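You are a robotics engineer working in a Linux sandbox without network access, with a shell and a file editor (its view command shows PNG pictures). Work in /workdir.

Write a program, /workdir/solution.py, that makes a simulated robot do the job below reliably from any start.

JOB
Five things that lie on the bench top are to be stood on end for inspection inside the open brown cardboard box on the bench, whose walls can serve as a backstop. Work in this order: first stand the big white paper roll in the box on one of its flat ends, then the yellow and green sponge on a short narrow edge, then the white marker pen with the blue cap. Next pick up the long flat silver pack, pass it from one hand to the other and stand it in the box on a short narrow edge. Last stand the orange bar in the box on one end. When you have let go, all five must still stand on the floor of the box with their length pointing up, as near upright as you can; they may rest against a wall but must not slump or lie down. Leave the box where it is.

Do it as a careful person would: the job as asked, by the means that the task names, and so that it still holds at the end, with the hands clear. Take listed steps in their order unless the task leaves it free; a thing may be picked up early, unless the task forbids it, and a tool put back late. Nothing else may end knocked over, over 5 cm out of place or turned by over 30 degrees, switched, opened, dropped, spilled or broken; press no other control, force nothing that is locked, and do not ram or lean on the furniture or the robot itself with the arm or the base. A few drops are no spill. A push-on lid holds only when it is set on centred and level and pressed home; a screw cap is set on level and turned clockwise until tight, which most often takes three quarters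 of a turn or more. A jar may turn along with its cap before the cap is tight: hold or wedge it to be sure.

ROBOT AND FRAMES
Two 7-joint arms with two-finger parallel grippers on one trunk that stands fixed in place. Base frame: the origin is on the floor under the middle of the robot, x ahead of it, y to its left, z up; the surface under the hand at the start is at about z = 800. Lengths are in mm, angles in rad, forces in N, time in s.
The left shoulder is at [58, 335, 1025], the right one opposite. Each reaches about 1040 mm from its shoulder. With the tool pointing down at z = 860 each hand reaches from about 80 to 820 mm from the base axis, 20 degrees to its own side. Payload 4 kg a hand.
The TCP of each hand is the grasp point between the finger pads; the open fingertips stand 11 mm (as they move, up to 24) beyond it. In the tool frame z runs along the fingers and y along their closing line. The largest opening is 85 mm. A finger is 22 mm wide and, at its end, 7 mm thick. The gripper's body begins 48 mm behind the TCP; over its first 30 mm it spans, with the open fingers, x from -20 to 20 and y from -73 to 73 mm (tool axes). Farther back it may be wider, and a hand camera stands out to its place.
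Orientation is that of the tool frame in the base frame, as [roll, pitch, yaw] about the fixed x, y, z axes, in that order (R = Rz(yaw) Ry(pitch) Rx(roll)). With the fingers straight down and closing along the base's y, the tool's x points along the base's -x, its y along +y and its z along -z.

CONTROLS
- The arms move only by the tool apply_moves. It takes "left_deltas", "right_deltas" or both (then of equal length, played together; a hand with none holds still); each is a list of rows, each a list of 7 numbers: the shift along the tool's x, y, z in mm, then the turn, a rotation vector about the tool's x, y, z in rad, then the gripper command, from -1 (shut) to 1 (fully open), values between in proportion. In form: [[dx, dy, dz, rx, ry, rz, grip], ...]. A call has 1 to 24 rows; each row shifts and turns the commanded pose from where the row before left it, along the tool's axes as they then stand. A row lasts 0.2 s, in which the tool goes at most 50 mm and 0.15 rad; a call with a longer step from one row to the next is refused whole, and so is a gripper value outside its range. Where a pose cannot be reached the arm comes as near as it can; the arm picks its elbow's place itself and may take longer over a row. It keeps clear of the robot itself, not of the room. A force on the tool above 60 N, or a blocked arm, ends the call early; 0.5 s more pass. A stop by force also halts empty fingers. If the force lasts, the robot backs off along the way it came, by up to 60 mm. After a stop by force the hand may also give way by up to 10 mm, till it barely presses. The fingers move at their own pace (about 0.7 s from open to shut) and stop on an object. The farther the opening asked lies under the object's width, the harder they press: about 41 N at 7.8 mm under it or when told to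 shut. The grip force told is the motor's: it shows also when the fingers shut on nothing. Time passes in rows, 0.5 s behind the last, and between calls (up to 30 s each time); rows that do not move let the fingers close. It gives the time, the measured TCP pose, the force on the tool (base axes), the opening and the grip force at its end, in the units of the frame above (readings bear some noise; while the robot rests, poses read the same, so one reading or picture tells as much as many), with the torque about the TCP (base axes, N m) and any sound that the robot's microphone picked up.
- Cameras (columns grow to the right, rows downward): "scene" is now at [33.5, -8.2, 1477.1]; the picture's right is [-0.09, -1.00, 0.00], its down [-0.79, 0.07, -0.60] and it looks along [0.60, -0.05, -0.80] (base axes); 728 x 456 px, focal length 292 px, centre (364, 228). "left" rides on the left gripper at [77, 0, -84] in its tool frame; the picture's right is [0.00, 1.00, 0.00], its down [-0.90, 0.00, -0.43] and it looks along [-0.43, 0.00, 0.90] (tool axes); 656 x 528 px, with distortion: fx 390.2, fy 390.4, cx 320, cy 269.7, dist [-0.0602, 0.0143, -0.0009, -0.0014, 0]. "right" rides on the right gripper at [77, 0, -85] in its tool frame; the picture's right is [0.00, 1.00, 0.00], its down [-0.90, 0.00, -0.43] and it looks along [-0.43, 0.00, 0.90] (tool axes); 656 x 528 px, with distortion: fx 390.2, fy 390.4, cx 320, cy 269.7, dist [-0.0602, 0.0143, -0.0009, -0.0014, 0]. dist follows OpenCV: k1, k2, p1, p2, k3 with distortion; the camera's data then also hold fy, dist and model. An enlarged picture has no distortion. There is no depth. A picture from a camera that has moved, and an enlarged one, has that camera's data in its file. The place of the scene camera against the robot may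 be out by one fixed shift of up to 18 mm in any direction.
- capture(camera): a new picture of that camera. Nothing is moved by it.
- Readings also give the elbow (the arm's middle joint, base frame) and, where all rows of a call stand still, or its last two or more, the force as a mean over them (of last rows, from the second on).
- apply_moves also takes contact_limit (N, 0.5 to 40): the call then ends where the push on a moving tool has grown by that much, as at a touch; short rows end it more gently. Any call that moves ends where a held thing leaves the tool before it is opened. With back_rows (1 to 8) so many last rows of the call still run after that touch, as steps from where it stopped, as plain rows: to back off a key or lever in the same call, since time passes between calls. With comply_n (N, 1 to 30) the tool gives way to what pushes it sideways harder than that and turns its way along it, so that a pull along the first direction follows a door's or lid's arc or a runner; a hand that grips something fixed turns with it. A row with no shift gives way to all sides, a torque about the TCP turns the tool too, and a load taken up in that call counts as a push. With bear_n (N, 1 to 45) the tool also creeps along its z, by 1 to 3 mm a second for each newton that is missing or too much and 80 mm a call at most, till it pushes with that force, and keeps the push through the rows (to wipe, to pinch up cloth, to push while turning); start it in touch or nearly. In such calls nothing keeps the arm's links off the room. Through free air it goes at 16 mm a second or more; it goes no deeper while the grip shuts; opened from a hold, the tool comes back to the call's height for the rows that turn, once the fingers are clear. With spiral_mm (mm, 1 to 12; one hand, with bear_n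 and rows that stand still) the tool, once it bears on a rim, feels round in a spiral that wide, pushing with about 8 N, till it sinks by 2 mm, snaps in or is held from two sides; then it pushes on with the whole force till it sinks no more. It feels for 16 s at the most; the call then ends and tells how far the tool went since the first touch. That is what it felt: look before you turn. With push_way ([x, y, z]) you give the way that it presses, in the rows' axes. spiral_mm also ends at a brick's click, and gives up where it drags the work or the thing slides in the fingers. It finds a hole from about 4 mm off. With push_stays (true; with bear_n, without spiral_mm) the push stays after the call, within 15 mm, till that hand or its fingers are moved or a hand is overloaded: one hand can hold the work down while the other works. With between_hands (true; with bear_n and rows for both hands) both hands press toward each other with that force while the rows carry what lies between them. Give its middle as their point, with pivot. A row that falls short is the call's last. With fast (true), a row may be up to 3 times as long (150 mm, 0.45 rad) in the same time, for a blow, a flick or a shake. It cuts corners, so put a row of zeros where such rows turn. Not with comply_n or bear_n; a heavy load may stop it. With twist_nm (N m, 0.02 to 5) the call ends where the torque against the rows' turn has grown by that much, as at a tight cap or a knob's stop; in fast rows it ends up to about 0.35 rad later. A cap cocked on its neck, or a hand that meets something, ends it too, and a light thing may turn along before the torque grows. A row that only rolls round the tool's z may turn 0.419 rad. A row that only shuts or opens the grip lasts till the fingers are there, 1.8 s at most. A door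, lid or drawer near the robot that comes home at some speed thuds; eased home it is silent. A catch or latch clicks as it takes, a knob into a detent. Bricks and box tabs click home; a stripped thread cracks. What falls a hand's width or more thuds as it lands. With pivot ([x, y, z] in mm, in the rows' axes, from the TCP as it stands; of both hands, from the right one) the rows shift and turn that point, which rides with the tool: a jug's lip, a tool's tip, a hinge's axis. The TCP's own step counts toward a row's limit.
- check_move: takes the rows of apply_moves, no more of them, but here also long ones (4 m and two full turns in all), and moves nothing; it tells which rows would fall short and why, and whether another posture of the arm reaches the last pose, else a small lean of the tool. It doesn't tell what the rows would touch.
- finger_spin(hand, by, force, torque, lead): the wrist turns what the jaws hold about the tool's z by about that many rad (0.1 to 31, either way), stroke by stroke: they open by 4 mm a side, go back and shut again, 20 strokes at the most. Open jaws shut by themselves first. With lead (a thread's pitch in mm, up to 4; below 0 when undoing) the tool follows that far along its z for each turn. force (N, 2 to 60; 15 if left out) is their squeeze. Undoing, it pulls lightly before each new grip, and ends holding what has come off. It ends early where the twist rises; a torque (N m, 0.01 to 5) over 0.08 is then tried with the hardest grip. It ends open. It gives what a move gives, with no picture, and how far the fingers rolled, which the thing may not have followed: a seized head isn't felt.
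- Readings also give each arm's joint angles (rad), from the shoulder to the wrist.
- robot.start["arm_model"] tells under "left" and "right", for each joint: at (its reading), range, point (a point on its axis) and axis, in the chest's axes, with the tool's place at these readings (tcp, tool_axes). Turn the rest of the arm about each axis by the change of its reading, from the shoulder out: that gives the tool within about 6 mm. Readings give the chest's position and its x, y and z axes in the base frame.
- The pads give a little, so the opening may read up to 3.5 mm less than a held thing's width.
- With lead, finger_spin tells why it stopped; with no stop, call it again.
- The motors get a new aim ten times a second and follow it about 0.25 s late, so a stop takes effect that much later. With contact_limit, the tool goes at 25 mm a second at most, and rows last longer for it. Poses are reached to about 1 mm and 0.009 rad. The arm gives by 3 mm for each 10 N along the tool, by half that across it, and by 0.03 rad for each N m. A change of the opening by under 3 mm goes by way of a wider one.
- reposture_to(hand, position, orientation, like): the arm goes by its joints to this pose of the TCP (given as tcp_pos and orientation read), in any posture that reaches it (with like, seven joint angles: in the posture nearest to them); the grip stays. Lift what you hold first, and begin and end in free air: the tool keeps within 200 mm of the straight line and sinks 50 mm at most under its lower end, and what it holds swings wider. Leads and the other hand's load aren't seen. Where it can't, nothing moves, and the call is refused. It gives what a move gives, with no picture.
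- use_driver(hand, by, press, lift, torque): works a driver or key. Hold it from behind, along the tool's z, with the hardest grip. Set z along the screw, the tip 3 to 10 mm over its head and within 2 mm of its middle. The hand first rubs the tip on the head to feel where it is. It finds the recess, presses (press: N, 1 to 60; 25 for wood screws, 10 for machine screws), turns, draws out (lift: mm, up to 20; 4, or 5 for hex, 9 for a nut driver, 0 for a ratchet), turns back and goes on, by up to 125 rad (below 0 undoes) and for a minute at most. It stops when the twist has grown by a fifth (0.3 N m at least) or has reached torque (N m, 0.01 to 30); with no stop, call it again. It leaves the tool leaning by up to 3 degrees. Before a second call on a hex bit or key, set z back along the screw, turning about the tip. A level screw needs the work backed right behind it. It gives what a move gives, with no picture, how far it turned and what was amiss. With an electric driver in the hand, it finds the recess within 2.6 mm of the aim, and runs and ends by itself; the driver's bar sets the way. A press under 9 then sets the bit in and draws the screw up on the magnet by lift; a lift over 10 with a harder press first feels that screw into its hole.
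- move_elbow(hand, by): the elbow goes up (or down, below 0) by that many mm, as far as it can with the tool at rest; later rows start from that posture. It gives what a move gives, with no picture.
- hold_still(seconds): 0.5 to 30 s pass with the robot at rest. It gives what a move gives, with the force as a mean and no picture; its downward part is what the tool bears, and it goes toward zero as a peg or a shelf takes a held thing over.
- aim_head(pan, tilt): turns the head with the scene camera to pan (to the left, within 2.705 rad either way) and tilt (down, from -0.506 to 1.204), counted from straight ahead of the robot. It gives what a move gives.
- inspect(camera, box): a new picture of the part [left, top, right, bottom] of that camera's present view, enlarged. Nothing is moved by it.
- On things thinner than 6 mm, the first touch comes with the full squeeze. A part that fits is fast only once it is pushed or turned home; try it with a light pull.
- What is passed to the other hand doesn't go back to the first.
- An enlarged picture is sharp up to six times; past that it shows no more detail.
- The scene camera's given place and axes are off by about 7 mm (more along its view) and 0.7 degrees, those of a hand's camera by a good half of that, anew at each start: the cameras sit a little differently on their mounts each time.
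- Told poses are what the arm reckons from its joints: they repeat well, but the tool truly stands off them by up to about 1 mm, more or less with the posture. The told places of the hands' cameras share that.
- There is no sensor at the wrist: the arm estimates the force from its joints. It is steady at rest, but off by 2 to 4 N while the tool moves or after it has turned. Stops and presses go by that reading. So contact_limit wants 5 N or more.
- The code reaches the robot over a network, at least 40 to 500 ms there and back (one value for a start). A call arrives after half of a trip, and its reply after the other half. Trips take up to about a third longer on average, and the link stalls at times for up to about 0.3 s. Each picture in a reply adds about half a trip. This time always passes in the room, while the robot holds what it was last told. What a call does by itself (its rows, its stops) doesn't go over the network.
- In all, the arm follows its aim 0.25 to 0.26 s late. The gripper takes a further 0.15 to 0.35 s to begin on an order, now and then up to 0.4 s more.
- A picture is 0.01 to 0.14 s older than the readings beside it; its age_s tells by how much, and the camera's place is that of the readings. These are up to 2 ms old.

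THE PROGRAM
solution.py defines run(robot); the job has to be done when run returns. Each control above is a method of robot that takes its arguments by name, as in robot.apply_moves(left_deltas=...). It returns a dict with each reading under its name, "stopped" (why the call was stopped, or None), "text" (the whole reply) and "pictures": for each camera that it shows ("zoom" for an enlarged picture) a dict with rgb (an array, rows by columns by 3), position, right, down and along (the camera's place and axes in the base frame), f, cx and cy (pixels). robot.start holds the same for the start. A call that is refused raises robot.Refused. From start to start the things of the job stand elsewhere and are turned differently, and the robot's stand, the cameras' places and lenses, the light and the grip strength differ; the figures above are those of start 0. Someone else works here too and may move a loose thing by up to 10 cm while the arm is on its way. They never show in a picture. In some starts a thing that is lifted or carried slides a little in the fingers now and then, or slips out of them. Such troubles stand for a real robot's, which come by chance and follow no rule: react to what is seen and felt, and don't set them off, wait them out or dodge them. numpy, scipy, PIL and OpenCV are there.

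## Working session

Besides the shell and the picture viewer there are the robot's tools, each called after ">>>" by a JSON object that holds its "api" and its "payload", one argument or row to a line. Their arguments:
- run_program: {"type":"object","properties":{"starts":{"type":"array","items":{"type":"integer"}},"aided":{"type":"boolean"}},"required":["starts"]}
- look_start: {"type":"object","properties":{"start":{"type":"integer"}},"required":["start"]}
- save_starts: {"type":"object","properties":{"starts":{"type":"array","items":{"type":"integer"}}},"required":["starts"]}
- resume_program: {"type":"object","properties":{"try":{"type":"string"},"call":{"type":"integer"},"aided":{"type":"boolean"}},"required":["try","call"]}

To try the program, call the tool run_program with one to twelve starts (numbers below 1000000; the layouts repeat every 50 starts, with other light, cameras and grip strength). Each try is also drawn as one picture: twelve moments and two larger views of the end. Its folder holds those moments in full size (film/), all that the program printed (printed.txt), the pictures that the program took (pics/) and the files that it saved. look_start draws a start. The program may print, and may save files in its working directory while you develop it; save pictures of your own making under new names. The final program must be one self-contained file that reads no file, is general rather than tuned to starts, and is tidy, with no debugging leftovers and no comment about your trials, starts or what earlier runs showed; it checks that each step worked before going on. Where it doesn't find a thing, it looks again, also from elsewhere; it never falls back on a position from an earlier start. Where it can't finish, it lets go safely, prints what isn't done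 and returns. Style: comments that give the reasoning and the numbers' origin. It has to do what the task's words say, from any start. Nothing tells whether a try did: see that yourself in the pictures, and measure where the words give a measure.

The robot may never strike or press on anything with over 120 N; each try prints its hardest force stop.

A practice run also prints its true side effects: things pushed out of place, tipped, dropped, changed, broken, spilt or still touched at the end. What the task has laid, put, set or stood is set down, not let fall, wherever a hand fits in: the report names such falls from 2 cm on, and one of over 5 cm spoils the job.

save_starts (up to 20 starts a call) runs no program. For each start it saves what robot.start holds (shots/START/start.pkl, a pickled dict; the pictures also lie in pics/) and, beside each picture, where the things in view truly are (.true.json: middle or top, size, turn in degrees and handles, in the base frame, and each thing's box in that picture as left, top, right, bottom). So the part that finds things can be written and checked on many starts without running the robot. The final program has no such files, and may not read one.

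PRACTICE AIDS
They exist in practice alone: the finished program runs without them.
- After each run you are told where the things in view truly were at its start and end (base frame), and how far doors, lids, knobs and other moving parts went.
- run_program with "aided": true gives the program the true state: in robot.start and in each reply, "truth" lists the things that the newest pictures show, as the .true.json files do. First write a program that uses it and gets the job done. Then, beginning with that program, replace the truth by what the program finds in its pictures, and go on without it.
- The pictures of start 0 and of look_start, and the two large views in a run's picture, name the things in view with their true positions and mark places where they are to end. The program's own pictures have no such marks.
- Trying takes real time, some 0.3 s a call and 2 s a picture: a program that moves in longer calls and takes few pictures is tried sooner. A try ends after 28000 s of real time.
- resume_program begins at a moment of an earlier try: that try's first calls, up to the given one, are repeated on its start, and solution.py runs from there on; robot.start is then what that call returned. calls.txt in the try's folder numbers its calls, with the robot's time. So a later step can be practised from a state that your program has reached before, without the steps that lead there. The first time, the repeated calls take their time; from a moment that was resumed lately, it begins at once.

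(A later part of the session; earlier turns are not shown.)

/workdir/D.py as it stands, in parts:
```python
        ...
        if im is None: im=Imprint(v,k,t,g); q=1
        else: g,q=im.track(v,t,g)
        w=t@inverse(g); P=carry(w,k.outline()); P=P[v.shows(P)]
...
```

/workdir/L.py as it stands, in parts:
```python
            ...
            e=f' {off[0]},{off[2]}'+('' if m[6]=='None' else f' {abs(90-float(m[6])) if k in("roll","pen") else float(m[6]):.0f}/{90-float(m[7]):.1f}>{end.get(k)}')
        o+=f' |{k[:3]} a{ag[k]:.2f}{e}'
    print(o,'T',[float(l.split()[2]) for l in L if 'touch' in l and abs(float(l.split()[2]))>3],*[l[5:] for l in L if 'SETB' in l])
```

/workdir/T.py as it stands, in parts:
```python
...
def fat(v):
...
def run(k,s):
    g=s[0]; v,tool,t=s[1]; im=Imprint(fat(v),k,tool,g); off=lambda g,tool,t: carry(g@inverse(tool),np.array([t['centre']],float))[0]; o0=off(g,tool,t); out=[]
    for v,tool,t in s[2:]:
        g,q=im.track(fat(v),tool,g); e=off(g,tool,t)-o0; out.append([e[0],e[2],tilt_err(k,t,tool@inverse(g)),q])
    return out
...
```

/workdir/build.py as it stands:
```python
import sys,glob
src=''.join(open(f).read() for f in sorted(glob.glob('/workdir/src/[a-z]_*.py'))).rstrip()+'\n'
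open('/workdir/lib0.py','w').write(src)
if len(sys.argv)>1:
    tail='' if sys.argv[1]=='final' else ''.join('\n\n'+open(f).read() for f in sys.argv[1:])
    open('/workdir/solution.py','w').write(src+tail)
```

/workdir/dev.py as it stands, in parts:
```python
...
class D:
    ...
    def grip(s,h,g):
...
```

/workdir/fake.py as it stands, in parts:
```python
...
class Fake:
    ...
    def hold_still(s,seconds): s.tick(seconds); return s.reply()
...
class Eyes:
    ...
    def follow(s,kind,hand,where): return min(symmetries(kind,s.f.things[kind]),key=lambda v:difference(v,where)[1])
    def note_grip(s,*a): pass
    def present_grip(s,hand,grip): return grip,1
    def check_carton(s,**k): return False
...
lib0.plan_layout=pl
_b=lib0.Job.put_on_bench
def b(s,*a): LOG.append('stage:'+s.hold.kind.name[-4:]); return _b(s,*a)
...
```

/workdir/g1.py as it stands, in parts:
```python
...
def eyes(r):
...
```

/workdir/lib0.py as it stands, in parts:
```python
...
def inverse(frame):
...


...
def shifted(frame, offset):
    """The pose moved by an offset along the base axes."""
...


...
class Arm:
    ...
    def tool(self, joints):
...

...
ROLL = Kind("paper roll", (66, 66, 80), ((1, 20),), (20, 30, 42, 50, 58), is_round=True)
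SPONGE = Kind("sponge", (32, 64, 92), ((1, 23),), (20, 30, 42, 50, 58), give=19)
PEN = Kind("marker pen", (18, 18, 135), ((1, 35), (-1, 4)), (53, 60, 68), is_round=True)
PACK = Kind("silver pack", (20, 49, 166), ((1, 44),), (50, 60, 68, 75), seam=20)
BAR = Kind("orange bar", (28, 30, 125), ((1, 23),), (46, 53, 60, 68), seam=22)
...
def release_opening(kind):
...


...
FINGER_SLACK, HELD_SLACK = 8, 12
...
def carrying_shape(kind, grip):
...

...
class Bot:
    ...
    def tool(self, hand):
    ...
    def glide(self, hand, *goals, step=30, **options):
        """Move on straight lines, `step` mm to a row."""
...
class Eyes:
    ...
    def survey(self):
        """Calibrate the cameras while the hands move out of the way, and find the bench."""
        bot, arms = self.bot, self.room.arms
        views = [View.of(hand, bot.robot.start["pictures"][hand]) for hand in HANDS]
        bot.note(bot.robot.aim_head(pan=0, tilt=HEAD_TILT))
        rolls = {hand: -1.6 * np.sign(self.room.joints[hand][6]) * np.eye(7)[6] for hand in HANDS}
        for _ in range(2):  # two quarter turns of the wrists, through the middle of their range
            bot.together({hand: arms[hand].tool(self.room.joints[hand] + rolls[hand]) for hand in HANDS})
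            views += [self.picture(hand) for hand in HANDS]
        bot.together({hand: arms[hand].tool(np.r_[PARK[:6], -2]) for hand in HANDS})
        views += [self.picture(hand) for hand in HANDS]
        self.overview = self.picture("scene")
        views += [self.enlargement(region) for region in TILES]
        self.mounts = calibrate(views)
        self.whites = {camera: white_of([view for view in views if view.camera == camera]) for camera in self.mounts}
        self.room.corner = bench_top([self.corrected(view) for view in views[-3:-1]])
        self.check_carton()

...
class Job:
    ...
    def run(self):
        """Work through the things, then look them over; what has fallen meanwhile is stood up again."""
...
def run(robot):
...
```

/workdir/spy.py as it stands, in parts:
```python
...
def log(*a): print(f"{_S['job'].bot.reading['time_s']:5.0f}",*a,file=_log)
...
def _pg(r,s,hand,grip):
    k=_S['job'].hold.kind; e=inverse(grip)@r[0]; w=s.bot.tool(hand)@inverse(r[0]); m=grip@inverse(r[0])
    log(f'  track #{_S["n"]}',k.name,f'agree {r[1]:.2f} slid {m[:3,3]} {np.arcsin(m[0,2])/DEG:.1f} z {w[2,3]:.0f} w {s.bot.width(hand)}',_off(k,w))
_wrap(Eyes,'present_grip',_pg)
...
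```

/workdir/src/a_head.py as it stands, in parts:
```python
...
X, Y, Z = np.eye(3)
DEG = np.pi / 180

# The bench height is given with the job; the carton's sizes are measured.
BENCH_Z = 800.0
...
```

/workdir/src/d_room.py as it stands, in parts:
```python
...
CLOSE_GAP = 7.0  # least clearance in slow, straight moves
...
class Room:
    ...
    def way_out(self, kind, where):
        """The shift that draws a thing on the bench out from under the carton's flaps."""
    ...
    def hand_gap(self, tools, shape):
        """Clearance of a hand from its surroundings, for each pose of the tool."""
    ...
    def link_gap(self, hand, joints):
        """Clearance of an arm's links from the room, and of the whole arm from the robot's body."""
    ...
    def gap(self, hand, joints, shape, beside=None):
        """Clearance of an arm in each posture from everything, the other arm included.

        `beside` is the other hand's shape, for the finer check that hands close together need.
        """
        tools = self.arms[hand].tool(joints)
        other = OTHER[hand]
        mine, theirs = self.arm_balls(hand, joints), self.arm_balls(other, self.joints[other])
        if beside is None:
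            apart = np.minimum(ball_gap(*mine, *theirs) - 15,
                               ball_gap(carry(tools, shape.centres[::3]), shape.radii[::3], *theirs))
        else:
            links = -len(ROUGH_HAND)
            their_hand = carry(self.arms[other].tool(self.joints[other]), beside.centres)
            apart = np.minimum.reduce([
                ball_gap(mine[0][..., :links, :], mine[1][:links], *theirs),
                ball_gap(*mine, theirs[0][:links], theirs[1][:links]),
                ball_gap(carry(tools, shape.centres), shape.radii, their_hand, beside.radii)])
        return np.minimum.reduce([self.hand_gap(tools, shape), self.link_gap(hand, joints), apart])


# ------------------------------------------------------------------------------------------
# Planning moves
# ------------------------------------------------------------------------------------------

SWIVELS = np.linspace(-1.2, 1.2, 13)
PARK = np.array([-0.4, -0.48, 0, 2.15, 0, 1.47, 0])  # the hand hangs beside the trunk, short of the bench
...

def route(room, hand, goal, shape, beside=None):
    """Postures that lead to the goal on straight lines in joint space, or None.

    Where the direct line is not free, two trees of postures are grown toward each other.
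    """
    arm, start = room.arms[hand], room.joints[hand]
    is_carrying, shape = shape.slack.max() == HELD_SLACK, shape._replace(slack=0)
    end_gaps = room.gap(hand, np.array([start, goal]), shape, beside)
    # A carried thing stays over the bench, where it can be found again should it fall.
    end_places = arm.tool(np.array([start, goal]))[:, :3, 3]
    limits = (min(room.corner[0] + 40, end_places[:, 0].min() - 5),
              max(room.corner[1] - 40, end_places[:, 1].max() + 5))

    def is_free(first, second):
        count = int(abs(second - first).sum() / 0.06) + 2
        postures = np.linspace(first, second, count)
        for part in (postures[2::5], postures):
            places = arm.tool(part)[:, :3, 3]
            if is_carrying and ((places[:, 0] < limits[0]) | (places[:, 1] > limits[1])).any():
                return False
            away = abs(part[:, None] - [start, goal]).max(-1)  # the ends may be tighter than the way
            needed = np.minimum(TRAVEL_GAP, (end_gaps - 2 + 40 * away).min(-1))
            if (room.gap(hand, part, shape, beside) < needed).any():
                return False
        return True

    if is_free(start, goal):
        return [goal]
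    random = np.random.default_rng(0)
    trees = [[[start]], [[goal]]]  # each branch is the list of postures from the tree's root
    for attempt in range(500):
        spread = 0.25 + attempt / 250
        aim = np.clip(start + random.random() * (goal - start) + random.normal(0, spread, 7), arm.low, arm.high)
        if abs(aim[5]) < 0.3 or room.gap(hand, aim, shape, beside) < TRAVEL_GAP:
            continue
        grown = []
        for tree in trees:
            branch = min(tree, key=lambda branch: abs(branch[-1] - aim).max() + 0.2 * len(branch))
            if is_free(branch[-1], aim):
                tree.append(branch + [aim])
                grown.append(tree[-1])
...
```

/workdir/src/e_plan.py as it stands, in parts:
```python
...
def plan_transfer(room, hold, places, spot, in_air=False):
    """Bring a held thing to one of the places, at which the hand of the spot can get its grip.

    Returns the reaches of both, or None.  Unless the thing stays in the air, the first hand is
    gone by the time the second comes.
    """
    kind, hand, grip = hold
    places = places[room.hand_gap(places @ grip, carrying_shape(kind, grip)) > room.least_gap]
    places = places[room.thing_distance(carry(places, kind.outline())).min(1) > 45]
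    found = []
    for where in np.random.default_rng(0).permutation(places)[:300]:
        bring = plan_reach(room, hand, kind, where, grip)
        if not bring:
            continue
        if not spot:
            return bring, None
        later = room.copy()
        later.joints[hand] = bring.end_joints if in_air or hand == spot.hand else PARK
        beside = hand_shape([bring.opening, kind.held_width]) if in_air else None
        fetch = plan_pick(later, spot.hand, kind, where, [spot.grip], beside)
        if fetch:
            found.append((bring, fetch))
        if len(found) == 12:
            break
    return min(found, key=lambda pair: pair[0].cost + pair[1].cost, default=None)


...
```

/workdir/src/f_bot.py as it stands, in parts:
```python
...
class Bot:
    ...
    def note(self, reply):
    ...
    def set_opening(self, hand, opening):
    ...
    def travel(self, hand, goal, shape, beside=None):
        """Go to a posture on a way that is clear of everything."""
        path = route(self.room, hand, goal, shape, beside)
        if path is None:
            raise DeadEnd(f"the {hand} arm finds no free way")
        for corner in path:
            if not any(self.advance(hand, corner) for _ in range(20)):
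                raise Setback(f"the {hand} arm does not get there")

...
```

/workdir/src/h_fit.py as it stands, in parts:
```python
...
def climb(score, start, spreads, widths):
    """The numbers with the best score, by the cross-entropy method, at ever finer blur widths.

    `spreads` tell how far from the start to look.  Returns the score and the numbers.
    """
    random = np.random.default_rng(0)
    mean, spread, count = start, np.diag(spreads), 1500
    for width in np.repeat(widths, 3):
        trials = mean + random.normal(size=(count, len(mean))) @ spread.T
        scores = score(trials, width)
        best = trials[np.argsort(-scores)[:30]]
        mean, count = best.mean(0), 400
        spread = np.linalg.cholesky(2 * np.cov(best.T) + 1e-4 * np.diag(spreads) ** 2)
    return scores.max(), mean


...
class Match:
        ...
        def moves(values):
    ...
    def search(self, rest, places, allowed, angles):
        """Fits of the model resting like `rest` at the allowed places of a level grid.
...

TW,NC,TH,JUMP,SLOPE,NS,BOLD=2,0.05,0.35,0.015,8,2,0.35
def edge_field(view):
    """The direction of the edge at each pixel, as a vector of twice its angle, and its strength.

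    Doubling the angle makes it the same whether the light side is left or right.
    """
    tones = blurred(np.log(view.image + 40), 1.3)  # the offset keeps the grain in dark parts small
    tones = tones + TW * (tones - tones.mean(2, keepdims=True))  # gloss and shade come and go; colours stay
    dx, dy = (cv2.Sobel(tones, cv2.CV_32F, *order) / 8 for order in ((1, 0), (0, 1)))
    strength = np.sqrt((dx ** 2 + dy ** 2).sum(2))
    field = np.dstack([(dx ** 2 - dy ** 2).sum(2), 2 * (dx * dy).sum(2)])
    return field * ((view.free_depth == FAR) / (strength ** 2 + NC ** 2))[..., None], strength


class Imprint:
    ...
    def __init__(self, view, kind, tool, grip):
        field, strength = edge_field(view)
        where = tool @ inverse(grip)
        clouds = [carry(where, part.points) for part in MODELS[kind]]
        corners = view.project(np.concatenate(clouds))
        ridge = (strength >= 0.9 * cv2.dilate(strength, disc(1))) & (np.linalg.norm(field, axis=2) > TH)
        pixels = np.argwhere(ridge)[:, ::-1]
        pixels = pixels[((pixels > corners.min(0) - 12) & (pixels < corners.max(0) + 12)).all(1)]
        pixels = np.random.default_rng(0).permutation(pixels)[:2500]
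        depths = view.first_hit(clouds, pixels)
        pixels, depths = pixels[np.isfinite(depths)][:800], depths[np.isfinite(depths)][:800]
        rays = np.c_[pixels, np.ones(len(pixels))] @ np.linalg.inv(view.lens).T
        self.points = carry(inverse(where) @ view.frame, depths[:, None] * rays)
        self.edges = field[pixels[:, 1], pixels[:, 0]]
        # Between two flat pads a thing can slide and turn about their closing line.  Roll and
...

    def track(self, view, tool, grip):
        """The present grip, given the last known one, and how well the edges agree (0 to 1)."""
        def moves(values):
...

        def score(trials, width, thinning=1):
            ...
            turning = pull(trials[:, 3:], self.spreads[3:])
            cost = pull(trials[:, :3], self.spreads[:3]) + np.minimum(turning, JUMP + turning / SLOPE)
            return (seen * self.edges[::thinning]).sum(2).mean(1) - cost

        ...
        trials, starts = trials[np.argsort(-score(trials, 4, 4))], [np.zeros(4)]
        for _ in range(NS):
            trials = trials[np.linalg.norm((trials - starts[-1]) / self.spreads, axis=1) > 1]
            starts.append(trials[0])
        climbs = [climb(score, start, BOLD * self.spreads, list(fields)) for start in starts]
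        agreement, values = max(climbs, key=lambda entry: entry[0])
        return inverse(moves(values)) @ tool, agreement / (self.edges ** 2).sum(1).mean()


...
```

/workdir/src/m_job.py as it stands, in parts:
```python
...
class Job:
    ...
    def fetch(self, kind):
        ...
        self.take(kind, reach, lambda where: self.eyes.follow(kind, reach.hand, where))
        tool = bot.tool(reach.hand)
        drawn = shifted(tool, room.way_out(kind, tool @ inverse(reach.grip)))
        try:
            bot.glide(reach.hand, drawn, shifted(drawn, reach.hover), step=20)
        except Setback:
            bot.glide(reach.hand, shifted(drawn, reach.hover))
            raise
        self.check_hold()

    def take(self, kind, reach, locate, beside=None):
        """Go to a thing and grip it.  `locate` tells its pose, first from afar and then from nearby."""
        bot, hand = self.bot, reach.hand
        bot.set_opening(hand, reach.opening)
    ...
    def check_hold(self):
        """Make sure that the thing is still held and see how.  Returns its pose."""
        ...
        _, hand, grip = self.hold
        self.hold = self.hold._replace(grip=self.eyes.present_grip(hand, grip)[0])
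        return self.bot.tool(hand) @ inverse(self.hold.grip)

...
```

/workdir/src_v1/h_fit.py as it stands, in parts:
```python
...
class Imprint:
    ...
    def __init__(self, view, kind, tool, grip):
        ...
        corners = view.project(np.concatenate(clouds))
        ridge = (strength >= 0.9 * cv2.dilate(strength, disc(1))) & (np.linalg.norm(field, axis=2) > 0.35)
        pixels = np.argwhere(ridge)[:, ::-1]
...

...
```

```bash
cd /workdir; python3 - <<'E'
def sub(p,a,b):
    s=open(p).read(); assert s.count(a)==1,(p,a,s.count(a)); open(p,'w').write(s.replace(a,b))
p='src/h_fit.py'
sub(p,"TW,NC,TH,JUMP,SLOPE,NS,BOLD=2,0.05,0.35,0.015,8,2,0.35\n","")
sub(p,"tones + TW * (","tones + 2 * (")
sub(p,"(strength ** 2 + NC ** 2))[..., None], strength","(strength ** 2 + 0.05 ** 2))[..., None], strength")
sub(p,"Doubling the angle makes it the same whether the light side is left or right.","Doubling the angle makes it the same whether the light side is left or right.  The vector's\n    length is near 1 for all edges that stand well out of the grain.")
sub(p,"axis=2) > TH)","axis=2) > 0.35)")
sub(p,"JUMP + turning / SLOPE","0.015 + turning / 8")
sub(p,"range(NS)","range(2)")
sub(p,"BOLD * self.spreads","0.35 * self.spreads")
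sub(p,'''        agreement, values = max(climbs, key=lambda entry: entry[0])
        return inverse(moves(values)) @ tool, agreement / (self.edges ** 2).sum(1).mean()
''','''        return inverse(moves(max(climbs, key=lambda entry: entry[0])[1])) @ tool
''')
sub(p,"given the last known one, and how well the edges agree (0 to 1).","given the last known one.")
sub('src/m_job.py',"self.eyes.present_grip(hand, grip)[0])","self.eyes.present_grip(hand, grip))")
sub('src/m_job.py','''        tool = bot.tool(reach.hand)
        drawn = shifted(tool, room.way_out(kind, tool @ inverse(reach.grip)))
        try:
            bot.glide(reach.hand, drawn, shifted(drawn, reach.hover), step=20)
        except Setback:
            bot.glide(reach.hand, shifted(drawn, reach.hover))
            raise
        self.check_hold()
''','''        tool = bot.tool(reach.hand)
        drawn = shifted(tool, room.way_out(kind, tool @ inverse(reach.grip)))
        lifted = shifted(drawn, reach.hover * Z)  # straight up keeps the thing away from the bench's edge
        if not room.can_glide(reach.hand, [drawn, lifted], carrying_shape(kind, reach.grip)):
            lifted = shifted(drawn, reach.hover)
        try:
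            bot.glide(reach.hand, drawn, lifted, step=20)
        except Setback:
            bot.glide(reach.hand, lifted)
            raise
        self.check_hold()
''')
sub('src/d_room.py','''        return np.minimum.reduce([self.hand_gap(tools, shape), self.link_gap(hand, joints), apart])
''','''        return np.minimum.reduce([self.hand_gap(tools, shape), self.link_gap(hand, joints), apart])

    def can_glide(self, hand, goals, shape):
        """Whether the arm can go straight through the goals without getting closer to anything."""
        path, fine = self.arms[hand].follow(self.joints[hand], goals)
        gaps = self.gap(hand, path, shape)
        return fine and gaps.min() >= min(gaps[0] - 1, 2 * CLOSE_GAP)
''')
sub('spy.py',"e=inverse(grip)@r[0]; w=s.bot.tool(hand)@inverse(r[0]); m=grip@inverse(r[0])","w=s.bot.tool(hand)@inverse(r); m=grip@inverse(r)")
sub('spy.py',"agree {r[1]:.2f} ","agree 0.00 ")
sub('fake.py',"return grip,1","return grip")
sub('T.py',"g,q=im.track(fat(v),tool,g)","g,q=im.track(fat(v),tool,g),0")
sub('D.py',"g,q=im.track(v,t,g)","g=im.track(v,t,g)")
sub('L.py',"f' |{k[:3]} a{ag[k]:.2f}{e}'","f' |{k[:3]}{e}'")
E
cat >> fake.py <<'E'
E
python3 - <<'E'
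s=open('/workdir/fake.py').read()
s=s.replace("_b=lib0.Job.put_on_bench","_cg=lib0.Room.can_glide\ndef cg(*a):\n    r=_cg(*a)\n    if not r: LOG.append('noup')\n    return r\nlib0.Room.can_glide=cg\n_b=lib0.Job.put_on_bench")
open('/workdir/fake.py','w').write(s)
E
python3 build.py; (timeout 570 python3 fake.py $(seq 25 37) > o0.txt &) ; timeout 570 python3 fake.py $(seq 38 49) | cut -c1-200; sleep 20; cut -c1-200 o0.txt
```

```text
38 OK sim 262s carry 131s cpu 40s calls 138 L60/60/60 stage:roll looks5 | All five stand in the carton. x1
39 OK sim 245s carry 115s cpu 20s calls 129 L60/75/60 stage:onge looks5 | All five stand in the carton. x1
40 OK sim 275s carry 132s cpu 16s calls 145 L60/68/60 noup stage:roll stage:onge looks5 | All five stand in the carton. x1
41 OK sim 267s carry 115s cpu 18s calls 139 L60/68/60 stage:onge looks5 | All five stand in the carton. x1
42 OK sim 245s carry 92s cpu 15s calls 126 L60/68/68 looks5 | All five stand in the carton. x1
43 OK sim 235s carry 105s cpu 19s calls 123 L60/68/60 looks5 | All five stand in the carton. x1
44 OK sim 319s carry 129s cpu 23s calls 162 L60/68/60 stage:onge stage: pen looks5 | All five stand in the carton. x1
45 OK sim 213s carry 97s cpu 16s calls 115 L60/68/68 looks5 | All five stand in the carton. x1
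46 OK sim 265s carry 123s cpu 28s calls 137 L60/68/68 stage:roll looks5 | All five stand in the carton. x1
47 OK sim 247s carry 118s cpu 37s calls 130 L60/68/60 stage:roll looks5 | All five stand in the carton. x1
48 OK sim 243s carry 104s cpu 35s calls 128 L68/68/60 noup noup looks5 | All five stand in the carton. x1
49 OK sim 278s carry 117s cpu 43s calls 141 L60/68/60 stage:onge looks5 | All five stand in the carton. x1
25 OK sim 238s carry 90s cpu 29s calls 124 L60/68/68 looks5 | All five stand in the carton. x1
26 OK sim 218s carry 108s cpu 25s calls 118 L60/75/60 L75/60 looks5 | silver pack: the left arm finds no free way x1 | All five stand in the carton. x1
27 OK sim 285s carry 122s cpu 12s calls 146 L60/60/60 stage: bar looks5 | All five stand in the carton. x1
28 OK sim 250s carry 102s cpu 18s calls 129 L60/68/68 looks5 | All five stand in the carton. x1
29 OK sim 233s carry 106s cpu 15s calls 123 L60/68/60 looks5 | All five stand in the carton. x1
30 OK sim 248s carry 119s cpu 15s calls 134 L60/75/60 stage: bar looks5 | All five stand in the carton. x1
31 OK sim 254s carry 119s cpu 12s calls 134 L60/68/60 stage: pen looks5 | All five stand in the carton. x1
32 OK sim 241s carry 107s cpu 10s calls 129 L60/68/60 stage: bar looks5 | All five stand in the carton. x1
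33 OK sim 219s carry 108s cpu 13s calls 116 L60/68/60 looks5 | All five stand in the carton. x1
34 OK sim 238s carry 104s cpu 12s calls 124 L60/68/60 looks5 | All five stand in the carton. x1
35 OK sim 236s carry 104s cpu 21s calls 123 L60/68/60 looks5 | All five stand in the carton. x1
36 OK sim 254s carry 98s cpu 27s calls 131 L68/68/68 looks5 | All five stand in the carton. x1
37 OK sim 270s carry 132s cpu 40s calls 140 L60/75/60 stage: bar looks5 | All five stand in the carton. x1
```

```bash
cd /workdir; python3 build.py; cat > t7.py <<'E'
import fake,lib0,sys,traceback
from lib0 import *
_r=lib0.route
def r(room,hand,goal,shape,beside=None):
    p=_r(room,hand,goal,shape,beside)
    if p is None:
        print('NOWAY',hand,[f.name for f in traceback.extract_stack()[-5:-1]],room.joints[hand].round(2),goal.round(2),room.gap(hand,np.array([room.joints[hand],goal]),shape._replace(slack=0),beside).round(1),room.arms[hand].tool(np.array([room.joints[hand],goal]))[:,:3,3].round(0).tolist(),room.corner)
    return p
lib0.route=r
for n in map(int,sys.argv[1:]):
    np.random.seed(n); lib0.run(fake.Fake(n))
E
timeout 500 python3 t7.py 26 26 26
```

```text
NOWAY left ['run', 'step', 'pass_over', 'travel'] [ 1.05  0.73 -0.27  1.16 -2.63 -1.21 -1.41] [ 0.48  0.38  0.    1.53 -0.33  1.18 -1.67] [ 28.4 141.5] [[372.0, -201.0, 955.0], [436.0, 27.0, 1017.0]] [270. 440.]
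silver pack: the left arm finds no free way
All five stand in the carton.
NOWAY left ['run', 'step', 'pass_over', 'travel'] [ 1.05  0.73 -0.27  1.16 -2.63 -1.21 -1.41] [ 0.48  0.38  0.    1.53 -0.33  1.18 -1.67] [ 28.4 141.5] [[372.0, -201.0, 955.0], [436.0, 27.0, 1017.0]] [270. 440.]
silver pack: the left arm finds no free way
All five stand in the carton.
NOWAY left ['run', 'step', 'pass_over', 'travel'] [ 1.05  0.73 -0.27  1.16 -2.63 -1.21 -1.41] [ 0.48  0.38  0.    1.53 -0.33  1.18 -1.67] [ 28.4 141.5] [[372.0, -201.0, 955.0], [436.0, 27.0, 1017.0]] [270. 440.]
silver pack: the left arm finds no free way
All five stand in the carton.
```

```bash
cd /workdir; python3 - <<'E'
def sub(p,a,b):
    s=open(p).read(); assert s.count(a)==1,(p,a,s.count(a)); open(p,'w').write(s.replace(a,b))
p='src/d_room.py'
sub(p,'''def route(room, hand, goal, shape, beside=None):
    """Postures that lead to the goal on straight lines in joint space, or None.

    Where the direct line is not free, two trees of postures are grown toward each other.
    """
    arm, start = room.arms[hand], room.joints[hand]
    is_carrying, shape = shape.slack.max() == HELD_SLACK, shape._replace(slack=0)
    end_gaps = room.gap(hand, np.array([start, goal]), shape, beside)
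    # A carried thing stays over the bench, where it can be found again should it fall.
''','''def route(room, hand, goal, shape, beside=None, over_bench=False):
    """Postures that lead to the goal on straight lines in joint space, or None.

    Where the direct line is not free, two trees of postures are grown toward each other.
    """
    arm, start, shape = room.arms[hand], room.joints[hand], shape._replace(slack=0)
    end_gaps = room.gap(hand, np.array([start, goal]), shape, beside)
''')
sub(p,"if is_carrying and ((","if over_bench and ((")
sub(p,'''    random = np.random.default_rng(0)
    trees''','''    trees''')
sub(p,"start + random.random() * (goal - start) + random.normal(0, spread, 7)","start + RANDOM.random() * (goal - start) + RANDOM.normal(0, spread, 7)")
sub('src/a_head.py',"DEG = np.pi / 180\n","DEG = np.pi / 180\nRANDOM = np.random.default_rng(0)\n")
sub('src/f_bot.py','''        path = route(self.room, hand, goal, shape, beside)
        if path is None:
''','''        # If it can be done, a carried thing stays over the bench, where it is found again should it fall.
        is_carrying = shape.slack.max() == HELD_SLACK
        path = (route(self.room, hand, goal, shape, beside, over_bench=is_carrying)
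                or route(self.room, hand, goal, shape, beside))
        if path is None:
''')
import re
for p in ('src/e_plan.py','src/h_fit.py'):
    s=open(p).read(); s=s.replace('np.random.default_rng(0).permutation','RANDOM.permutation').replace('    random = np.random.default_rng(0)\n','').replace('random.normal(size','RANDOM.normal(size'); open(p,'w').write(s)
E
grep -n "default_rng" src/*.py
cat > sab.py <<'E'
# ---- development only: opens the fingers once behind the program's back, to exercise its recovery ----
import os as _os, re as _re
_PLAN={0:(PEN,'halfway'),1:(BAR,'halfway'),2:(PACK,'halfway'),3:(SPONGE,'entry'),4:(ROLL,'entry'),5:(PEN,'entry'),6:(BAR,'entry'),7:(PACK,'entry'),8:(PACK,'pass'),9:(ROLL,'lift')}
_ch=Job.check_hold; _done=[]
def _check(s):
    m=_re.search(r'start(\d+)',_os.getcwd()); kind,stage=_PLAN[(int(m[1]) if m else int(abs(s.bot.robot.start['left_tcp_pos'][0])*10))%10]
    names=[]; fr=_sys._getframe(1)
    while fr: names.append(fr.f_code.co_name); fr=fr.f_back
    h=s.hold.hand; z=s.bot.tool(h)[2,3]
    now=('entry' if z>1000 else 'halfway') if 'put_in_box' in names else 'pass' if 'pass_over' in names and s.pack_hand else 'lift'
    if not _done and s.hold.kind is kind and now==stage:
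        _done.append(1); o=s.bot.openings[h]; log('SABOTAGE',kind.name,stage,_os.getcwd()[-20:])
        s.bot.set_opening(h,release_opening(kind)); s.bot.note(s.bot.robot.hold_still(seconds=1)); s.bot.set_opening(h,o)
    return _ch(s)
Job.check_hold=_check
E
python3 build.py spy.py sab.py; timeout 300 python3 t7.py 26
```

```text
src/a_head.py:33:RANDOM = np.random.default_rng(0)Traceback (most recent call last):
  File "/workdir/t7.py", line 11, in <module>
    np.random.seed(n); lib0.run(fake.Fake(n))
                       ~~~~~~~~^^^^^^^^^^^^^^
  File "/workdir/lib0.py", line 2066, in run
    Job(robot).run()
    ~~~~~~~~~~~~~~^^
  File "/workdir/lib0.py", line 1842, in run
    self.step(self.next_kind())
    ~~~~~~~~~^^^^^^^^^^^^^^^^^^
  File "/workdir/lib0.py", line 1858, in step
    self.fetch(kind)
    ~~~~~~~~~~^^^^^^
  File "/workdir/lib0.py", line 1907, in fetch
    self.take(kind, reach, lambda where: self.eyes.follow(kind, reach.hand, where))
    ~~~~~~~~~^^^^^^^^^^^^^^^^^^^^^^^^^^^^^^^^^^^^^^^^^^^^^^^^^^^^^^^^^^^^^^^^^^^^^^
  File "/workdir/lib0.py", line 1924, in take
    bot.travel(hand, reach.joints, hand_shape([reach.opening]), beside)
    ~~~~~~~~~~^^^^^^^^^^^^^^^^^^^^^^^^^^^^^^^^^^^^^^^^^^^^^^^^^^^^^^^^^
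  File "/workdir/lib0.py", line 1024, in travel
    path = (route(self.room, hand, goal, shape, beside, over_bench=is_carrying)
            ~~~~~^^^^^^^^^^^^^^^^^^^^^^^^^^^^^^^^^^^^^^^^^^^^^^^^^^^^^^^^^^^^^^
TypeError: r() got an unexpected keyword argument 'over_bench'
```

>>> {"api": "run_program", "payload": {
  "starts": [30,31,32,33,34,35,36,37,38,39],
  "aided": true
}}

```text
start 30: the program ran to its end; ended at 643 s after 280 calls; force stops 0; side effects: none; picture: runs/022_start30/film.png
truly, at the start (base frame, mm): till roll middle [366.0, 307.0, 833.0], turned 146.0 degrees; sponge middle [591.0, 275.0, 816.0]; marker pen middle [431.0, 27.0, 809.0], turned -22.0 degrees; dried fish pack middle [470.0, -150.0, 810.0], turned -90.0 degrees; crisp bar middle [470.0, -350.0, 814.0], turned -90.0 degrees; right carton flap middle [678.0, 120.0, 904.0], turned to 12.0 degrees (shut 0.0, open 270.0); front carton flap middle [863.0, 284.0, 904.0], turned to 11.9 degrees (shut 0.0, open 270.0)
truly, at the end (base frame, mm): till roll middle [981.0, 90.0, 844.0], turned 143.0 degrees; stock carton top [873.0, 133.0, 804.0], turned -176.0 degrees; sponge middle [886.0, 147.0, 851.0]; marker pen middle [905.0, 61.0, 812.0], turned 145.0 degrees; dried fish pack middle [1031.0, 180.0, 887.0], turned 94.0 degrees; crisp bar middle [828.0, 21.0, 866.0], turned 18.0 degrees
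truly, parts that move: right carton flap turns from 0 (shut) to 270 (open) degrees: 12 at the start, 12 to 12.2 on the way, 12.2 at the end; front carton flap turns from 0 (shut) to 270 (open) degrees: 11.9 at the start, 11.9 to 11.9 on the way, 11.9 at the end; top bench drawer slides from 0 (shut) to 455 (open) mm: 0 at the start, 0 to 0 on the way, 0 at the end; second bench drawer slides from 0 (shut) to 455 (open) mm: 0 at the start, 0 to 0 on the way, 0 at the end; back carton flap turns from 0 (shut) to 270 (open) degrees: 11.9 at the start, 11.9 to 11.9 on the way, 11.9 at the end; left carton flap turns from 0 (shut) to 270 (open) degrees: 12 at the start, 12 to 12.2 on the way, 12.2 at the end; third bench drawer slides from 0 (shut) to 455 (open) mm: 0 at the start, 0 to 0 on the way, 0 at the end; bars key slides from 0 (shut) to 3 (open) mm: -0 at the start, -0 to -0 on the way, -0 at the end
marker pen: it is not seen to stand
marker pen: no hand can grip it where it is
marker pen: no hand can grip it where it is
marker pen: no hand can grip it where it is
marker pen: no hand can grip it where it is
Not seen standing in the carton: marker pen

start 31: the program ran to its end; ended at 631 s after 278 calls; force stops 0; side effects: none; picture: runs/022_start31/film.png
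truly, at the start (base frame, mm): till roll middle [499.0, 314.0, 833.0], turned 91.0 degrees; sponge middle [411.0, 97.0, 816.0]; marker pen middle [550.0, 64.0, 809.0], turned -129.0 degrees; dried fish pack middle [520.0, -150.0, 810.0], turned -90.0 degrees; crisp bar middle [520.0, -350.0, 814.0], turned -90.0 degrees; back carton flap middle [783.0, -126.0, 904.0], turned to 11.9 degrees (shut 0.0, open 270.0)
truly, at the end (base frame, mm): till roll middle [975.0, -132.0, 844.0], turned -174.0 degrees; sponge middle [914.0, -183.0, 851.0]; marker pen middle [1009.0, -51.0, 871.0], turned 26.0 degrees; dried fish pack middle [1031.0, -193.0, 887.0], turned -77.0 degrees; crisp bar middle [964.0, -279.0, 818.0], turned 74.0 degrees
truly, parts that move: back carton flap turns from 0 (shut) to 270 (open) degrees: 11.9 at the start, 11.9 to 11.9 on the way, 11.9 at the end; top bench drawer slides from 0 (shut) to 455 (open) mm: 0 at the start, 0 to 0 on the way, 0 at the end; second bench drawer slides from 0 (shut) to 455 (open) mm: 0 at the start, 0 to 0 on the way, 0 at the end; right carton flap turns from 0 (shut) to 270 (open) degrees: 12 at the start, 12 to 12.1 on the way, 12.1 at the end; front carton flap turns from 0 (shut) to 270 (open) degrees: 11.9 at the start, 11.9 to 11.9 on the way, 11.9 at the end; left carton flap turns from 0 (shut) to 270 (open) degrees: 12 at the start, 12 to 12.1 on the way, 12.1 at the end; bars key slides from 0 (shut) to 3 (open) mm: -0 at the start, -0 to -0 on the way, -0 at the end; bags key slides from 0 (shut) to 3 (open) mm: -0 at the start, -0 to -0 on the way, -0 at the end
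orange bar: it has slipped out of the fingers
orange bar: no hand can grip it where it is
orange bar: no hand can grip it where it is
orange bar: no hand can grip it where it is
orange bar: no hand can grip it where it is
orange bar: no hand can grip it where it is
Not seen standing in the carton: orange bar

start 32: the program ran to its end; ended at 609 s after 264 calls; force stops 0; side effects: none; picture: runs/022_start32/film.png
truly, at the start (base frame, mm): till roll middle [507.0, 489.0, 833.0], turned 54.0 degrees; sponge middle [378.0, 446.0, 816.0]; marker pen middle [459.0, 253.0, 809.0], turned 156.0 degrees; dried fish pack middle [470.0, -100.0, 810.0], turned -90.0 degrees; crisp bar middle [470.0, -300.0, 814.0], turned -90.0 degrees; back carton flap middle [766.0, 121.0, 904.0], turned to 11.9 degrees (shut 0.0, open 270.0)
truly, at the end (base frame, mm): till roll middle [979.0, 76.0, 844.0], turned 161.0 degrees; sponge middle [929.0, 153.0, 851.0]; marker pen middle [1030.0, 131.0, 871.0], turned -18.0 degrees; dried fish pack middle [931.0, 40.0, 814.0], turned 42.0 degrees; crisp bar middle [1022.0, 230.0, 866.0], turned 95.0 degrees
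truly, parts that move: back carton flap turns from 0 (shut) to 270 (open) degrees: 11.9 at the start, 11.9 to 11.9 on the way, 11.9 at the end; top bench drawer slides from 0 (shut) to 455 (open) mm: 0 at the start, 0 to 0 on the way, 0 at the end; right carton flap turns from 0 (shut) to 270 (open) degrees: 12 at the start, 12 to 12.1 on the way, 12.1 at the end; second bench drawer slides from 0 (shut) to 455 (open) mm: 0 at the start, 0 to 0 on the way, 0 at the end; front carton flap turns from 0 (shut) to 270 (open) degrees: 11.9 at the start, 11.9 to 11.9 on the way, 11.9 at the end; left carton flap turns from 0 (shut) to 270 (open) degrees: 12 at the start, 12 to 12.1 on the way, 12.1 at the end; third bench drawer slides from 0 (shut) to 455 (open) mm: 0 at the start, 0 to 0 on the way, 0 at the end; bars key slides from 0 (shut) to 3 (open) mm: -0 at the start, -0 to -0 on the way, -0 at the end
silver pack: it has slipped out of the fingers
silver pack: no hand can grip it where it is
silver pack: no hand can grip it where it is
silver pack: no hand can grip it where it is
silver pack: no hand can grip it where it is
Not seen standing in the carton: silver pack

start 33: the program ran to its end; ended at 981 s after 426 calls; force stops 0; side effects: none; picture: runs/022_start33/film.png
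truly, at the start (base frame, mm): till roll middle [532.0, 381.0, 833.0], turned -118.0 degrees; sponge middle [416.0, 189.0, 816.0]; marker pen middle [367.0, -39.0, 809.0], turned 138.0 degrees; dried fish pack middle [470.0, -200.0, 810.0], turned -90.0 degrees; crisp bar middle [470.0, -400.0, 814.0], turned -90.0 degrees; front carton flap middle [697.0, -232.0, 904.0], turned to 11.9 degrees (shut 0.0, open 270.0)
truly, at the end (base frame, mm): till roll middle [935.0, -211.0, 844.0], turned 11.0 degrees; sponge middle [897.0, -290.0, 857.0]; marker pen middle [886.0, -391.0, 871.0], turned -53.0 degrees; dried fish pack middle [960.0, -131.0, 887.0], turned -77.0 degrees; crisp bar middle [884.0, -85.0, 866.0], turned -31.0 degrees
truly, parts that move: front carton flap turns from 0 (shut) to 270 (open) degrees: 11.9 at the start, 11.9 to 11.9 on the way, 11.9 at the end; left carton flap turns from 0 (shut) to 270 (open) degrees: 12 at the start, 12 to 12 on the way, 12 at the end; top bench drawer slides from 0 (shut) to 455 (open) mm: 0 at the start, 0 to 0 on the way, 0 at the end; second bench drawer slides from 0 (shut) to 455 (open) mm: 0 at the start, 0 to 0 on the way, 0 at the end; back carton flap turns from 0 (shut) to 270 (open) degrees: 11.9 at the start, 11.9 to 11.9 on the way, 11.9 at the end; right carton flap turns from 0 (shut) to 270 (open) degrees: 12 at the start, 12 to 12 on the way, 12 at the end; bars key slides from 0 (shut) to 3 (open) mm: -0 at the start, -0 to -0 on the way, -0 at the end; bags key slides from 0 (shut) to 3 (open) mm: -0 at the start, -0 to -0 on the way, -0 at the end
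sponge: it has slipped out of the fingers
sponge: it is nowhere to be seen
sponge: it is nowhere to be seen
sponge: it is 36 mm and 104 degrees off where it was seen
sponge: it is no longer where it was seen
sponge: it is no longer where it was seen
sponge: it is no longer where it was seen
sponge: it is no longer where it was seen
sponge: it is no longer where it was seen
sponge: it is no longer where it was seen
sponge: it is no longer where it was seen
sponge: it is no longer where it was seen
sponge: it is no longer where it was seen
sponge: it is no longer where it was seen
sponge: it is no longer where it was seen
Not seen standing in the carton: sponge

start 34: the program ran to its end; ended at 650 s after 242 calls; force stops 0; side effects: none; picture: runs/022_start34/film.png
truly, at the start (base frame, mm): till roll middle [632.0, 277.0, 833.0], turned 148.0 degrees; sponge middle [497.0, 259.0, 816.0]; marker pen middle [425.0, 117.0, 809.0], turned 111.0 degrees; dried fish pack middle [520.0, -200.0, 810.0], turned -90.0 degrees; crisp bar middle [520.0, -400.0, 814.0], turned -90.0 degrees; front carton flap middle [737.0, -129.0, 904.0], turned to 11.9 degrees (shut 0.0, open 270.0)
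truly, at the end (base frame, mm): till roll middle [852.0, -99.0, 844.0], turned 30.0 degrees; sponge middle [924.0, 33.0, 851.0]; marker pen middle [853.0, 81.0, 871.0], turned 68.0 degrees; dried fish pack middle [986.0, -32.0, 887.0], turned -70.0 degrees; crisp bar middle [1014.0, -117.0, 866.0], turned 110.0 degrees
truly, parts that move: front carton flap turns from 0 (shut) to 270 (open) degrees: 11.9 at the start, 11.9 to 11.9 on the way, 11.9 at the end; left carton flap turns from 0 (shut) to 270 (open) degrees: 12 at the start, 12 to 12.1 on the way, 12.1 at the end; top bench drawer slides from 0 (shut) to 455 (open) mm: 0 at the start, 0 to 0 on the way, 0 at the end; second bench drawer slides from 0 (shut) to 455 (open) mm: 0 at the start, 0 to 0 on the way, 0 at the end; back carton flap turns from 0 (shut) to 270 (open) degrees: 11.9 at the start, 11.9 to 11.9 on the way, 11.9 at the end; right carton flap turns from 0 (shut) to 270 (open) degrees: 12 at the start, 12 to 12.1 on the way, 12.1 at the end; bars key slides from 0 (shut) to 3 (open) mm: -0 at the start, -0 to -0 on the way, -0 at the end; bags key slides from 0 (shut) to 3 (open) mm: -0 at the start, -0 to -0 on the way, -0 at the end
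paper roll: it has slipped out of the fingers
paper roll: no hand can grip it where it is
paper roll: no hand can grip it where it is
paper roll: no hand can grip it where it is
paper roll: no hand can grip it where it is
paper roll: no hand can grip it where it is
Not seen standing in the carton: paper roll

start 35: the program ran to its end; ended at 609 s after 250 calls; force stops 0; side effects: none; picture: runs/022_start35/film.png
truly, at the start (base frame, mm): till roll middle [517.0, 341.0, 833.0], turned 34.0 degrees; sponge middle [337.0, 190.0, 816.0]; marker pen middle [440.0, -4.0, 809.0], turned -152.0 degrees; dried fish pack middle [420.0, -200.0, 810.0], turned -90.0 degrees; crisp bar middle [420.0, -400.0, 814.0], turned -90.0 degrees; left carton flap middle [618.0, 6.0, 904.0], turned to 12.0 degrees (shut 0.0, open 270.0); front carton flap middle [731.0, -214.0, 904.0], turned to 11.9 degrees (shut 0.0, open 270.0)
truly, at the end (base frame, mm): till roll middle [870.0, -18.0, 844.0], turned -136.0 degrees; stock carton top [795.0, -78.0, 804.0], turned -25.0 degrees; sponge middle [832.0, -168.0, 851.0]; marker pen middle [739.0, -127.0, 871.0], turned -81.0 degrees; dried fish pack middle [953.0, -119.0, 887.0], turned 65.0 degrees; crisp bar middle [767.0, 60.0, 866.0], turned -26.0 degrees
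truly, parts that move: left carton flap turns from 0 (shut) to 270 (open) degrees: 12 at the start, 12 to 12.1 on the way, 12.1 at the end; front carton flap turns from 0 (shut) to 270 (open) degrees: 11.9 at the start, 11.9 to 11.9 on the way, 11.9 at the end; back carton flap turns from 0 (shut) to 270 (open) degrees: 11.9 at the start, 11.9 to 11.9 on the way, 11.9 at the end; top bench drawer slides from 0 (shut) to 455 (open) mm: 0 at the start, 0 to 0 on the way, 0 at the end; second bench drawer slides from 0 (shut) to 455 (open) mm: 0 at the start, 0 to 0 on the way, 0 at the end; right carton flap turns from 0 (shut) to 270 (open) degrees: 12 at the start, 12 to 12.1 on the way, 12.1 at the end; bars key slides from 0 (shut) to 3 (open) mm: -0 at the start, -0 to -0 on the way, -0 at the end; bags key slides from 0 (shut) to 3 (open) mm: -0 at the start, -0 to -0 on the way, -0 at the end
marker pen: the left hand was stopped: stopped in row 7 (left hand): the held thing left the tool; the commanded pose is now the measured one
marker pen: it has slipped out of the fingers
marker pen: no hand can grip it where it is
marker pen: no hand can grip it where it is
marker pen: no hand can grip it where it is
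marker pen: no hand can grip it where it is
marker pen: no hand can grip it where it is
Not seen standing in the carton: marker pen

start 36: the program ran to its end; ended at 630 s after 227 calls; force stops 0; side effects: none; picture: runs/022_start36/film.png
truly, at the start (base frame, mm): till roll middle [369.0, 357.0, 833.0], turned 86.0 degrees; sponge middle [500.0, 48.0, 816.0]; marker pen middle [469.0, 200.0, 809.0], turned -25.0 degrees; dried fish pack middle [420.0, -150.0, 810.0], turned -90.0 degrees; crisp bar middle [420.0, -350.0, 814.0], turned -90.0 degrees; back carton flap middle [614.0, 50.0, 904.0], turned to 11.9 degrees (shut 0.0, open 270.0); left carton flap middle [748.0, -157.0, 904.0], turned to 12.0 degrees (shut 0.0, open 270.0); right carton flap middle [780.0, 233.0, 904.0], turned to 12.0 degrees (shut 0.0, open 270.0); stock carton middle [764.0, 38.0, 885.0], turned 85.0 degrees
truly, at the end (base frame, mm): till roll middle [820.0, -96.0, 844.0], turned 154.0 degrees; stock carton top [764.0, 38.0, 804.0], turned 85.0 degrees; sponge middle [800.0, -25.0, 851.0]; marker pen middle [871.0, 184.0, 871.0], turned 43.0 degrees; dried fish pack middle [883.0, 67.0, 887.0], turned -95.0 degrees; crisp bar middle [690.0, 170.0, 819.0], turned -69.0 degrees
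truly, parts that move: back carton flap turns from 0 (shut) to 270 (open) degrees: 11.9 at the start, 11.9 to 11.9 on the way, 11.9 at the end; left carton flap turns from 0 (shut) to 270 (open) degrees: 12 at the start, 12 to 12.1 on the way, 12.1 at the end; right carton flap turns from 0 (shut) to 270 (open) degrees: 12 at the start, 12 to 12.1 on the way, 12.1 at the end; top bench drawer slides from 0 (shut) to 455 (open) mm: 0 at the start, 0 to 0 on the way, 0 at the end; second bench drawer slides from 0 (shut) to 455 (open) mm: 0 at the start, 0 to 0 on the way, 0 at the end; front carton flap turns from 0 (shut) to 270 (open) degrees: 11.9 at the start, 11.9 to 11.9 on the way, 11.9 at the end; third bench drawer slides from 0 (shut) to 455 (open) mm: 0 at the start, 0 to 0 on the way, 0 at the end; bars key slides from 0 (shut) to 3 (open) mm: -0 at the start, -0 to -0 on the way, -0 at the end
orange bar: it has slipped out of the fingers
orange bar: no hand can grip it where it is
orange bar: no hand can grip it where it is
orange bar: no hand can grip it where it is
orange bar: no hand can grip it where it is
orange bar: no hand can grip it where it is
Not seen standing in the carton: orange bar

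start 37: the program ran to its end; ended at 879 s after 427 calls; force stops 0; side effects: none; picture: runs/022_start37/film.png
truly, at the start (base frame, mm): till roll middle [380.0, 268.0, 833.0], turned -159.0 degrees; sponge middle [533.0, 191.0, 816.0]; marker pen middle [386.0, 167.0, 809.0], turned 172.0 degrees; dried fish pack middle [420.0, -150.0, 810.0], turned -90.0 degrees; crisp bar middle [420.0, -350.0, 814.0], turned -90.0 degrees; front carton flap middle [540.0, -235.0, 904.0], turned to 11.9 degrees (shut 0.0, open 270.0); left carton flap middle [671.0, -26.0, 904.0], turned to 12.0 degrees (shut 0.0, open 270.0); stock carton middle [690.0, -220.0, 885.0], turned -84.0 degrees; right carton flap middle [709.0, -415.0, 904.0], turned to 12.0 degrees (shut 0.0, open 270.0)
truly, at the end (base frame, mm): till roll middle [687.0, -288.0, 844.0], turned -148.0 degrees; sponge middle [790.0, -179.0, 851.0]; marker pen middle [744.0, -58.0, 871.0], turned 64.0 degrees; dried fish pack middle [792.0, -295.0, 880.0], turned -84.0 degrees; crisp bar middle [664.0, -64.0, 866.0], turned -174.0 degrees; front carton flap middle [540.0, -235.0, 904.0], turned to 11.9 degrees (shut 0.0, open 270.0)
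truly, parts that move: front carton flap turns from 0 (shut) to 270 (open) degrees: 11.9 at the start, 11.9 to 11.9 on the way, 11.9 at the end; left carton flap turns from 0 (shut) to 270 (open) degrees: 12 at the start, 12 to 12 on the way, 12 at the end; right carton flap turns from 0 (shut) to 270 (open) degrees: 12 at the start, 12 to 12 on the way, 12 at the end; top bench drawer slides from 0 (shut) to 455 (open) mm: 0 at the start, 0 to 0 on the way, 0 at the end; second bench drawer slides from 0 (shut) to 455 (open) mm: 0 at the start, 0 to 0 on the way, 0 at the end; back carton flap turns from 0 (shut) to 270 (open) degrees: 11.9 at the start, 11.9 to 11.9 on the way, 11.9 at the end; bars key slides from 0 (shut) to 3 (open) mm: -0 at the start, -0 to -0 on the way, -0 at the end; bags key slides from 0 (shut) to 3 (open) mm: -0 at the start, -0 to -0 on the way, -0 at the end
silver pack: it has slipped out of the fingers
silver pack: it is nowhere to be seen
silver pack: it is nowhere to be seen
silver pack: it is nowhere to be seen
silver pack: it is nowhere to be seen
silver pack: it is nowhere to be seen
Not seen standing in the carton: silver pack

start 38: the program ran to its end; ended at 605 s after 252 calls; force stops 0; side effects: none; picture: runs/022_start38/film.png
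truly, at the start (base frame, mm): till roll middle [556.0, 366.0, 833.0], turned -47.0 degrees; sponge middle [529.0, -81.0, 816.0]; marker pen middle [409.0, 62.0, 809.0], turned -54.0 degrees; dried fish pack middle [520.0, -200.0, 810.0], turned -90.0 degrees; crisp bar middle [520.0, -400.0, 814.0], turned -90.0 degrees; front carton flap middle [716.0, -204.0, 904.0], turned to 11.9 degrees (shut 0.0, open 270.0)
truly, at the end (base frame, mm): till roll middle [854.0, -266.0, 844.0], turned -47.0 degrees; sponge middle [959.0, -84.0, 851.0]; marker pen middle [874.0, -27.0, 871.0], turned 61.0 degrees; dried fish pack middle [987.0, -268.0, 887.0], turned -98.0 degrees; crisp bar middle [978.0, -175.0, 866.0], turned 97.0 degrees
truly, parts that move: front carton flap turns from 0 (shut) to 270 (open) degrees: 11.9 at the start, 11.9 to 11.9 on the way, 11.9 at the end; top bench drawer slides from 0 (shut) to 455 (open) mm: 0 at the start, 0 to 0 on the way, 0 at the end; left carton flap turns from 0 (shut) to 270 (open) degrees: 12 at the start, 12 to 12.1 on the way, 12.1 at the end; second bench drawer slides from 0 (shut) to 455 (open) mm: 0 at the start, 0 to 0 on the way, 0 at the end; back carton flap turns from 0 (shut) to 270 (open) degrees: 11.9 at the start, 11.9 to 11.9 on the way, 11.9 at the end; right carton flap turns from 0 (shut) to 270 (open) degrees: 12 at the start, 12 to 12.1 on the way, 12.1 at the end; bars key slides from 0 (shut) to 3 (open) mm: -0 at the start, -0 to -0 on the way, -0 at the end; third bench drawer slides from 0 (shut) to 455 (open) mm: 0 at the start, 0 to 0 on the way, 0 at the end
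silver pack: it has slipped out of the fingers
All five stand in the carton.

start 39: the program ran to its end; ended at 673 s after 262 calls; force stops 0; side effects: none; picture: runs/022_start39/film.png
truly, at the start (base frame, mm): till roll middle [445.0, 406.0, 833.0], turned -52.0 degrees; sponge middle [369.0, 257.0, 816.0]; marker pen middle [403.0, -15.0, 809.0], turned -110.0 degrees; dried fish pack middle [470.0, -150.0, 810.0], turned -90.0 degrees; crisp bar middle [470.0, -350.0, 814.0], turned -90.0 degrees; back carton flap middle [680.0, -309.0, 904.0], turned to 11.9 degrees (shut 0.0, open 270.0); right carton flap middle [698.0, -63.0, 904.0], turned to 12.0 degrees (shut 0.0, open 270.0)
truly, at the end (base frame, mm): till roll middle [828.0, -103.0, 844.0], turned 61.0 degrees; sponge middle [768.0, -185.0, 851.0]; marker pen middle [960.0, -311.0, 871.0], turned -33.0 degrees; dried fish pack middle [869.0, -377.0, 887.0], turned -147.0 degrees; crisp bar middle [915.0, -186.0, 866.0], turned -57.0 degrees
truly, parts that move: back carton flap turns from 0 (shut) to 270 (open) degrees: 11.9 at the start, 11.9 to 11.9 on the way, 11.9 at the end; right carton flap turns from 0 (shut) to 270 (open) degrees: 12 at the start, 12 to 12.1 on the way, 12.1 at the end; top bench drawer slides from 0 (shut) to 455 (open) mm: 0 at the start, 0 to 0 on the way, 0 at the end; second bench drawer slides from 0 (shut) to 455 (open) mm: 0 at the start, 0 to 0 on the way, 0 at the end; third bench drawer slides from 0 (shut) to 455 (open) mm: 0 at the start, 0 to 0 on the way, 0 at the end; bars key slides from 0 (shut) to 3 (open) mm: -0 at the start, -0 to -0 on the way, -0 at the end; front carton flap turns from 0 (shut) to 270 (open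) degrees: 11.9 at the start, 11.9 to 11.9 on the way, 11.9 at the end; left carton flap turns from 0 (shut) to 270 (open) degrees: 12 at the start, 12 to 12.1 on the way, 12.1 at the end
paper roll: it has slipped out of the fingers
silver pack: the left arm finds no free way
All five stand in the carton.
```

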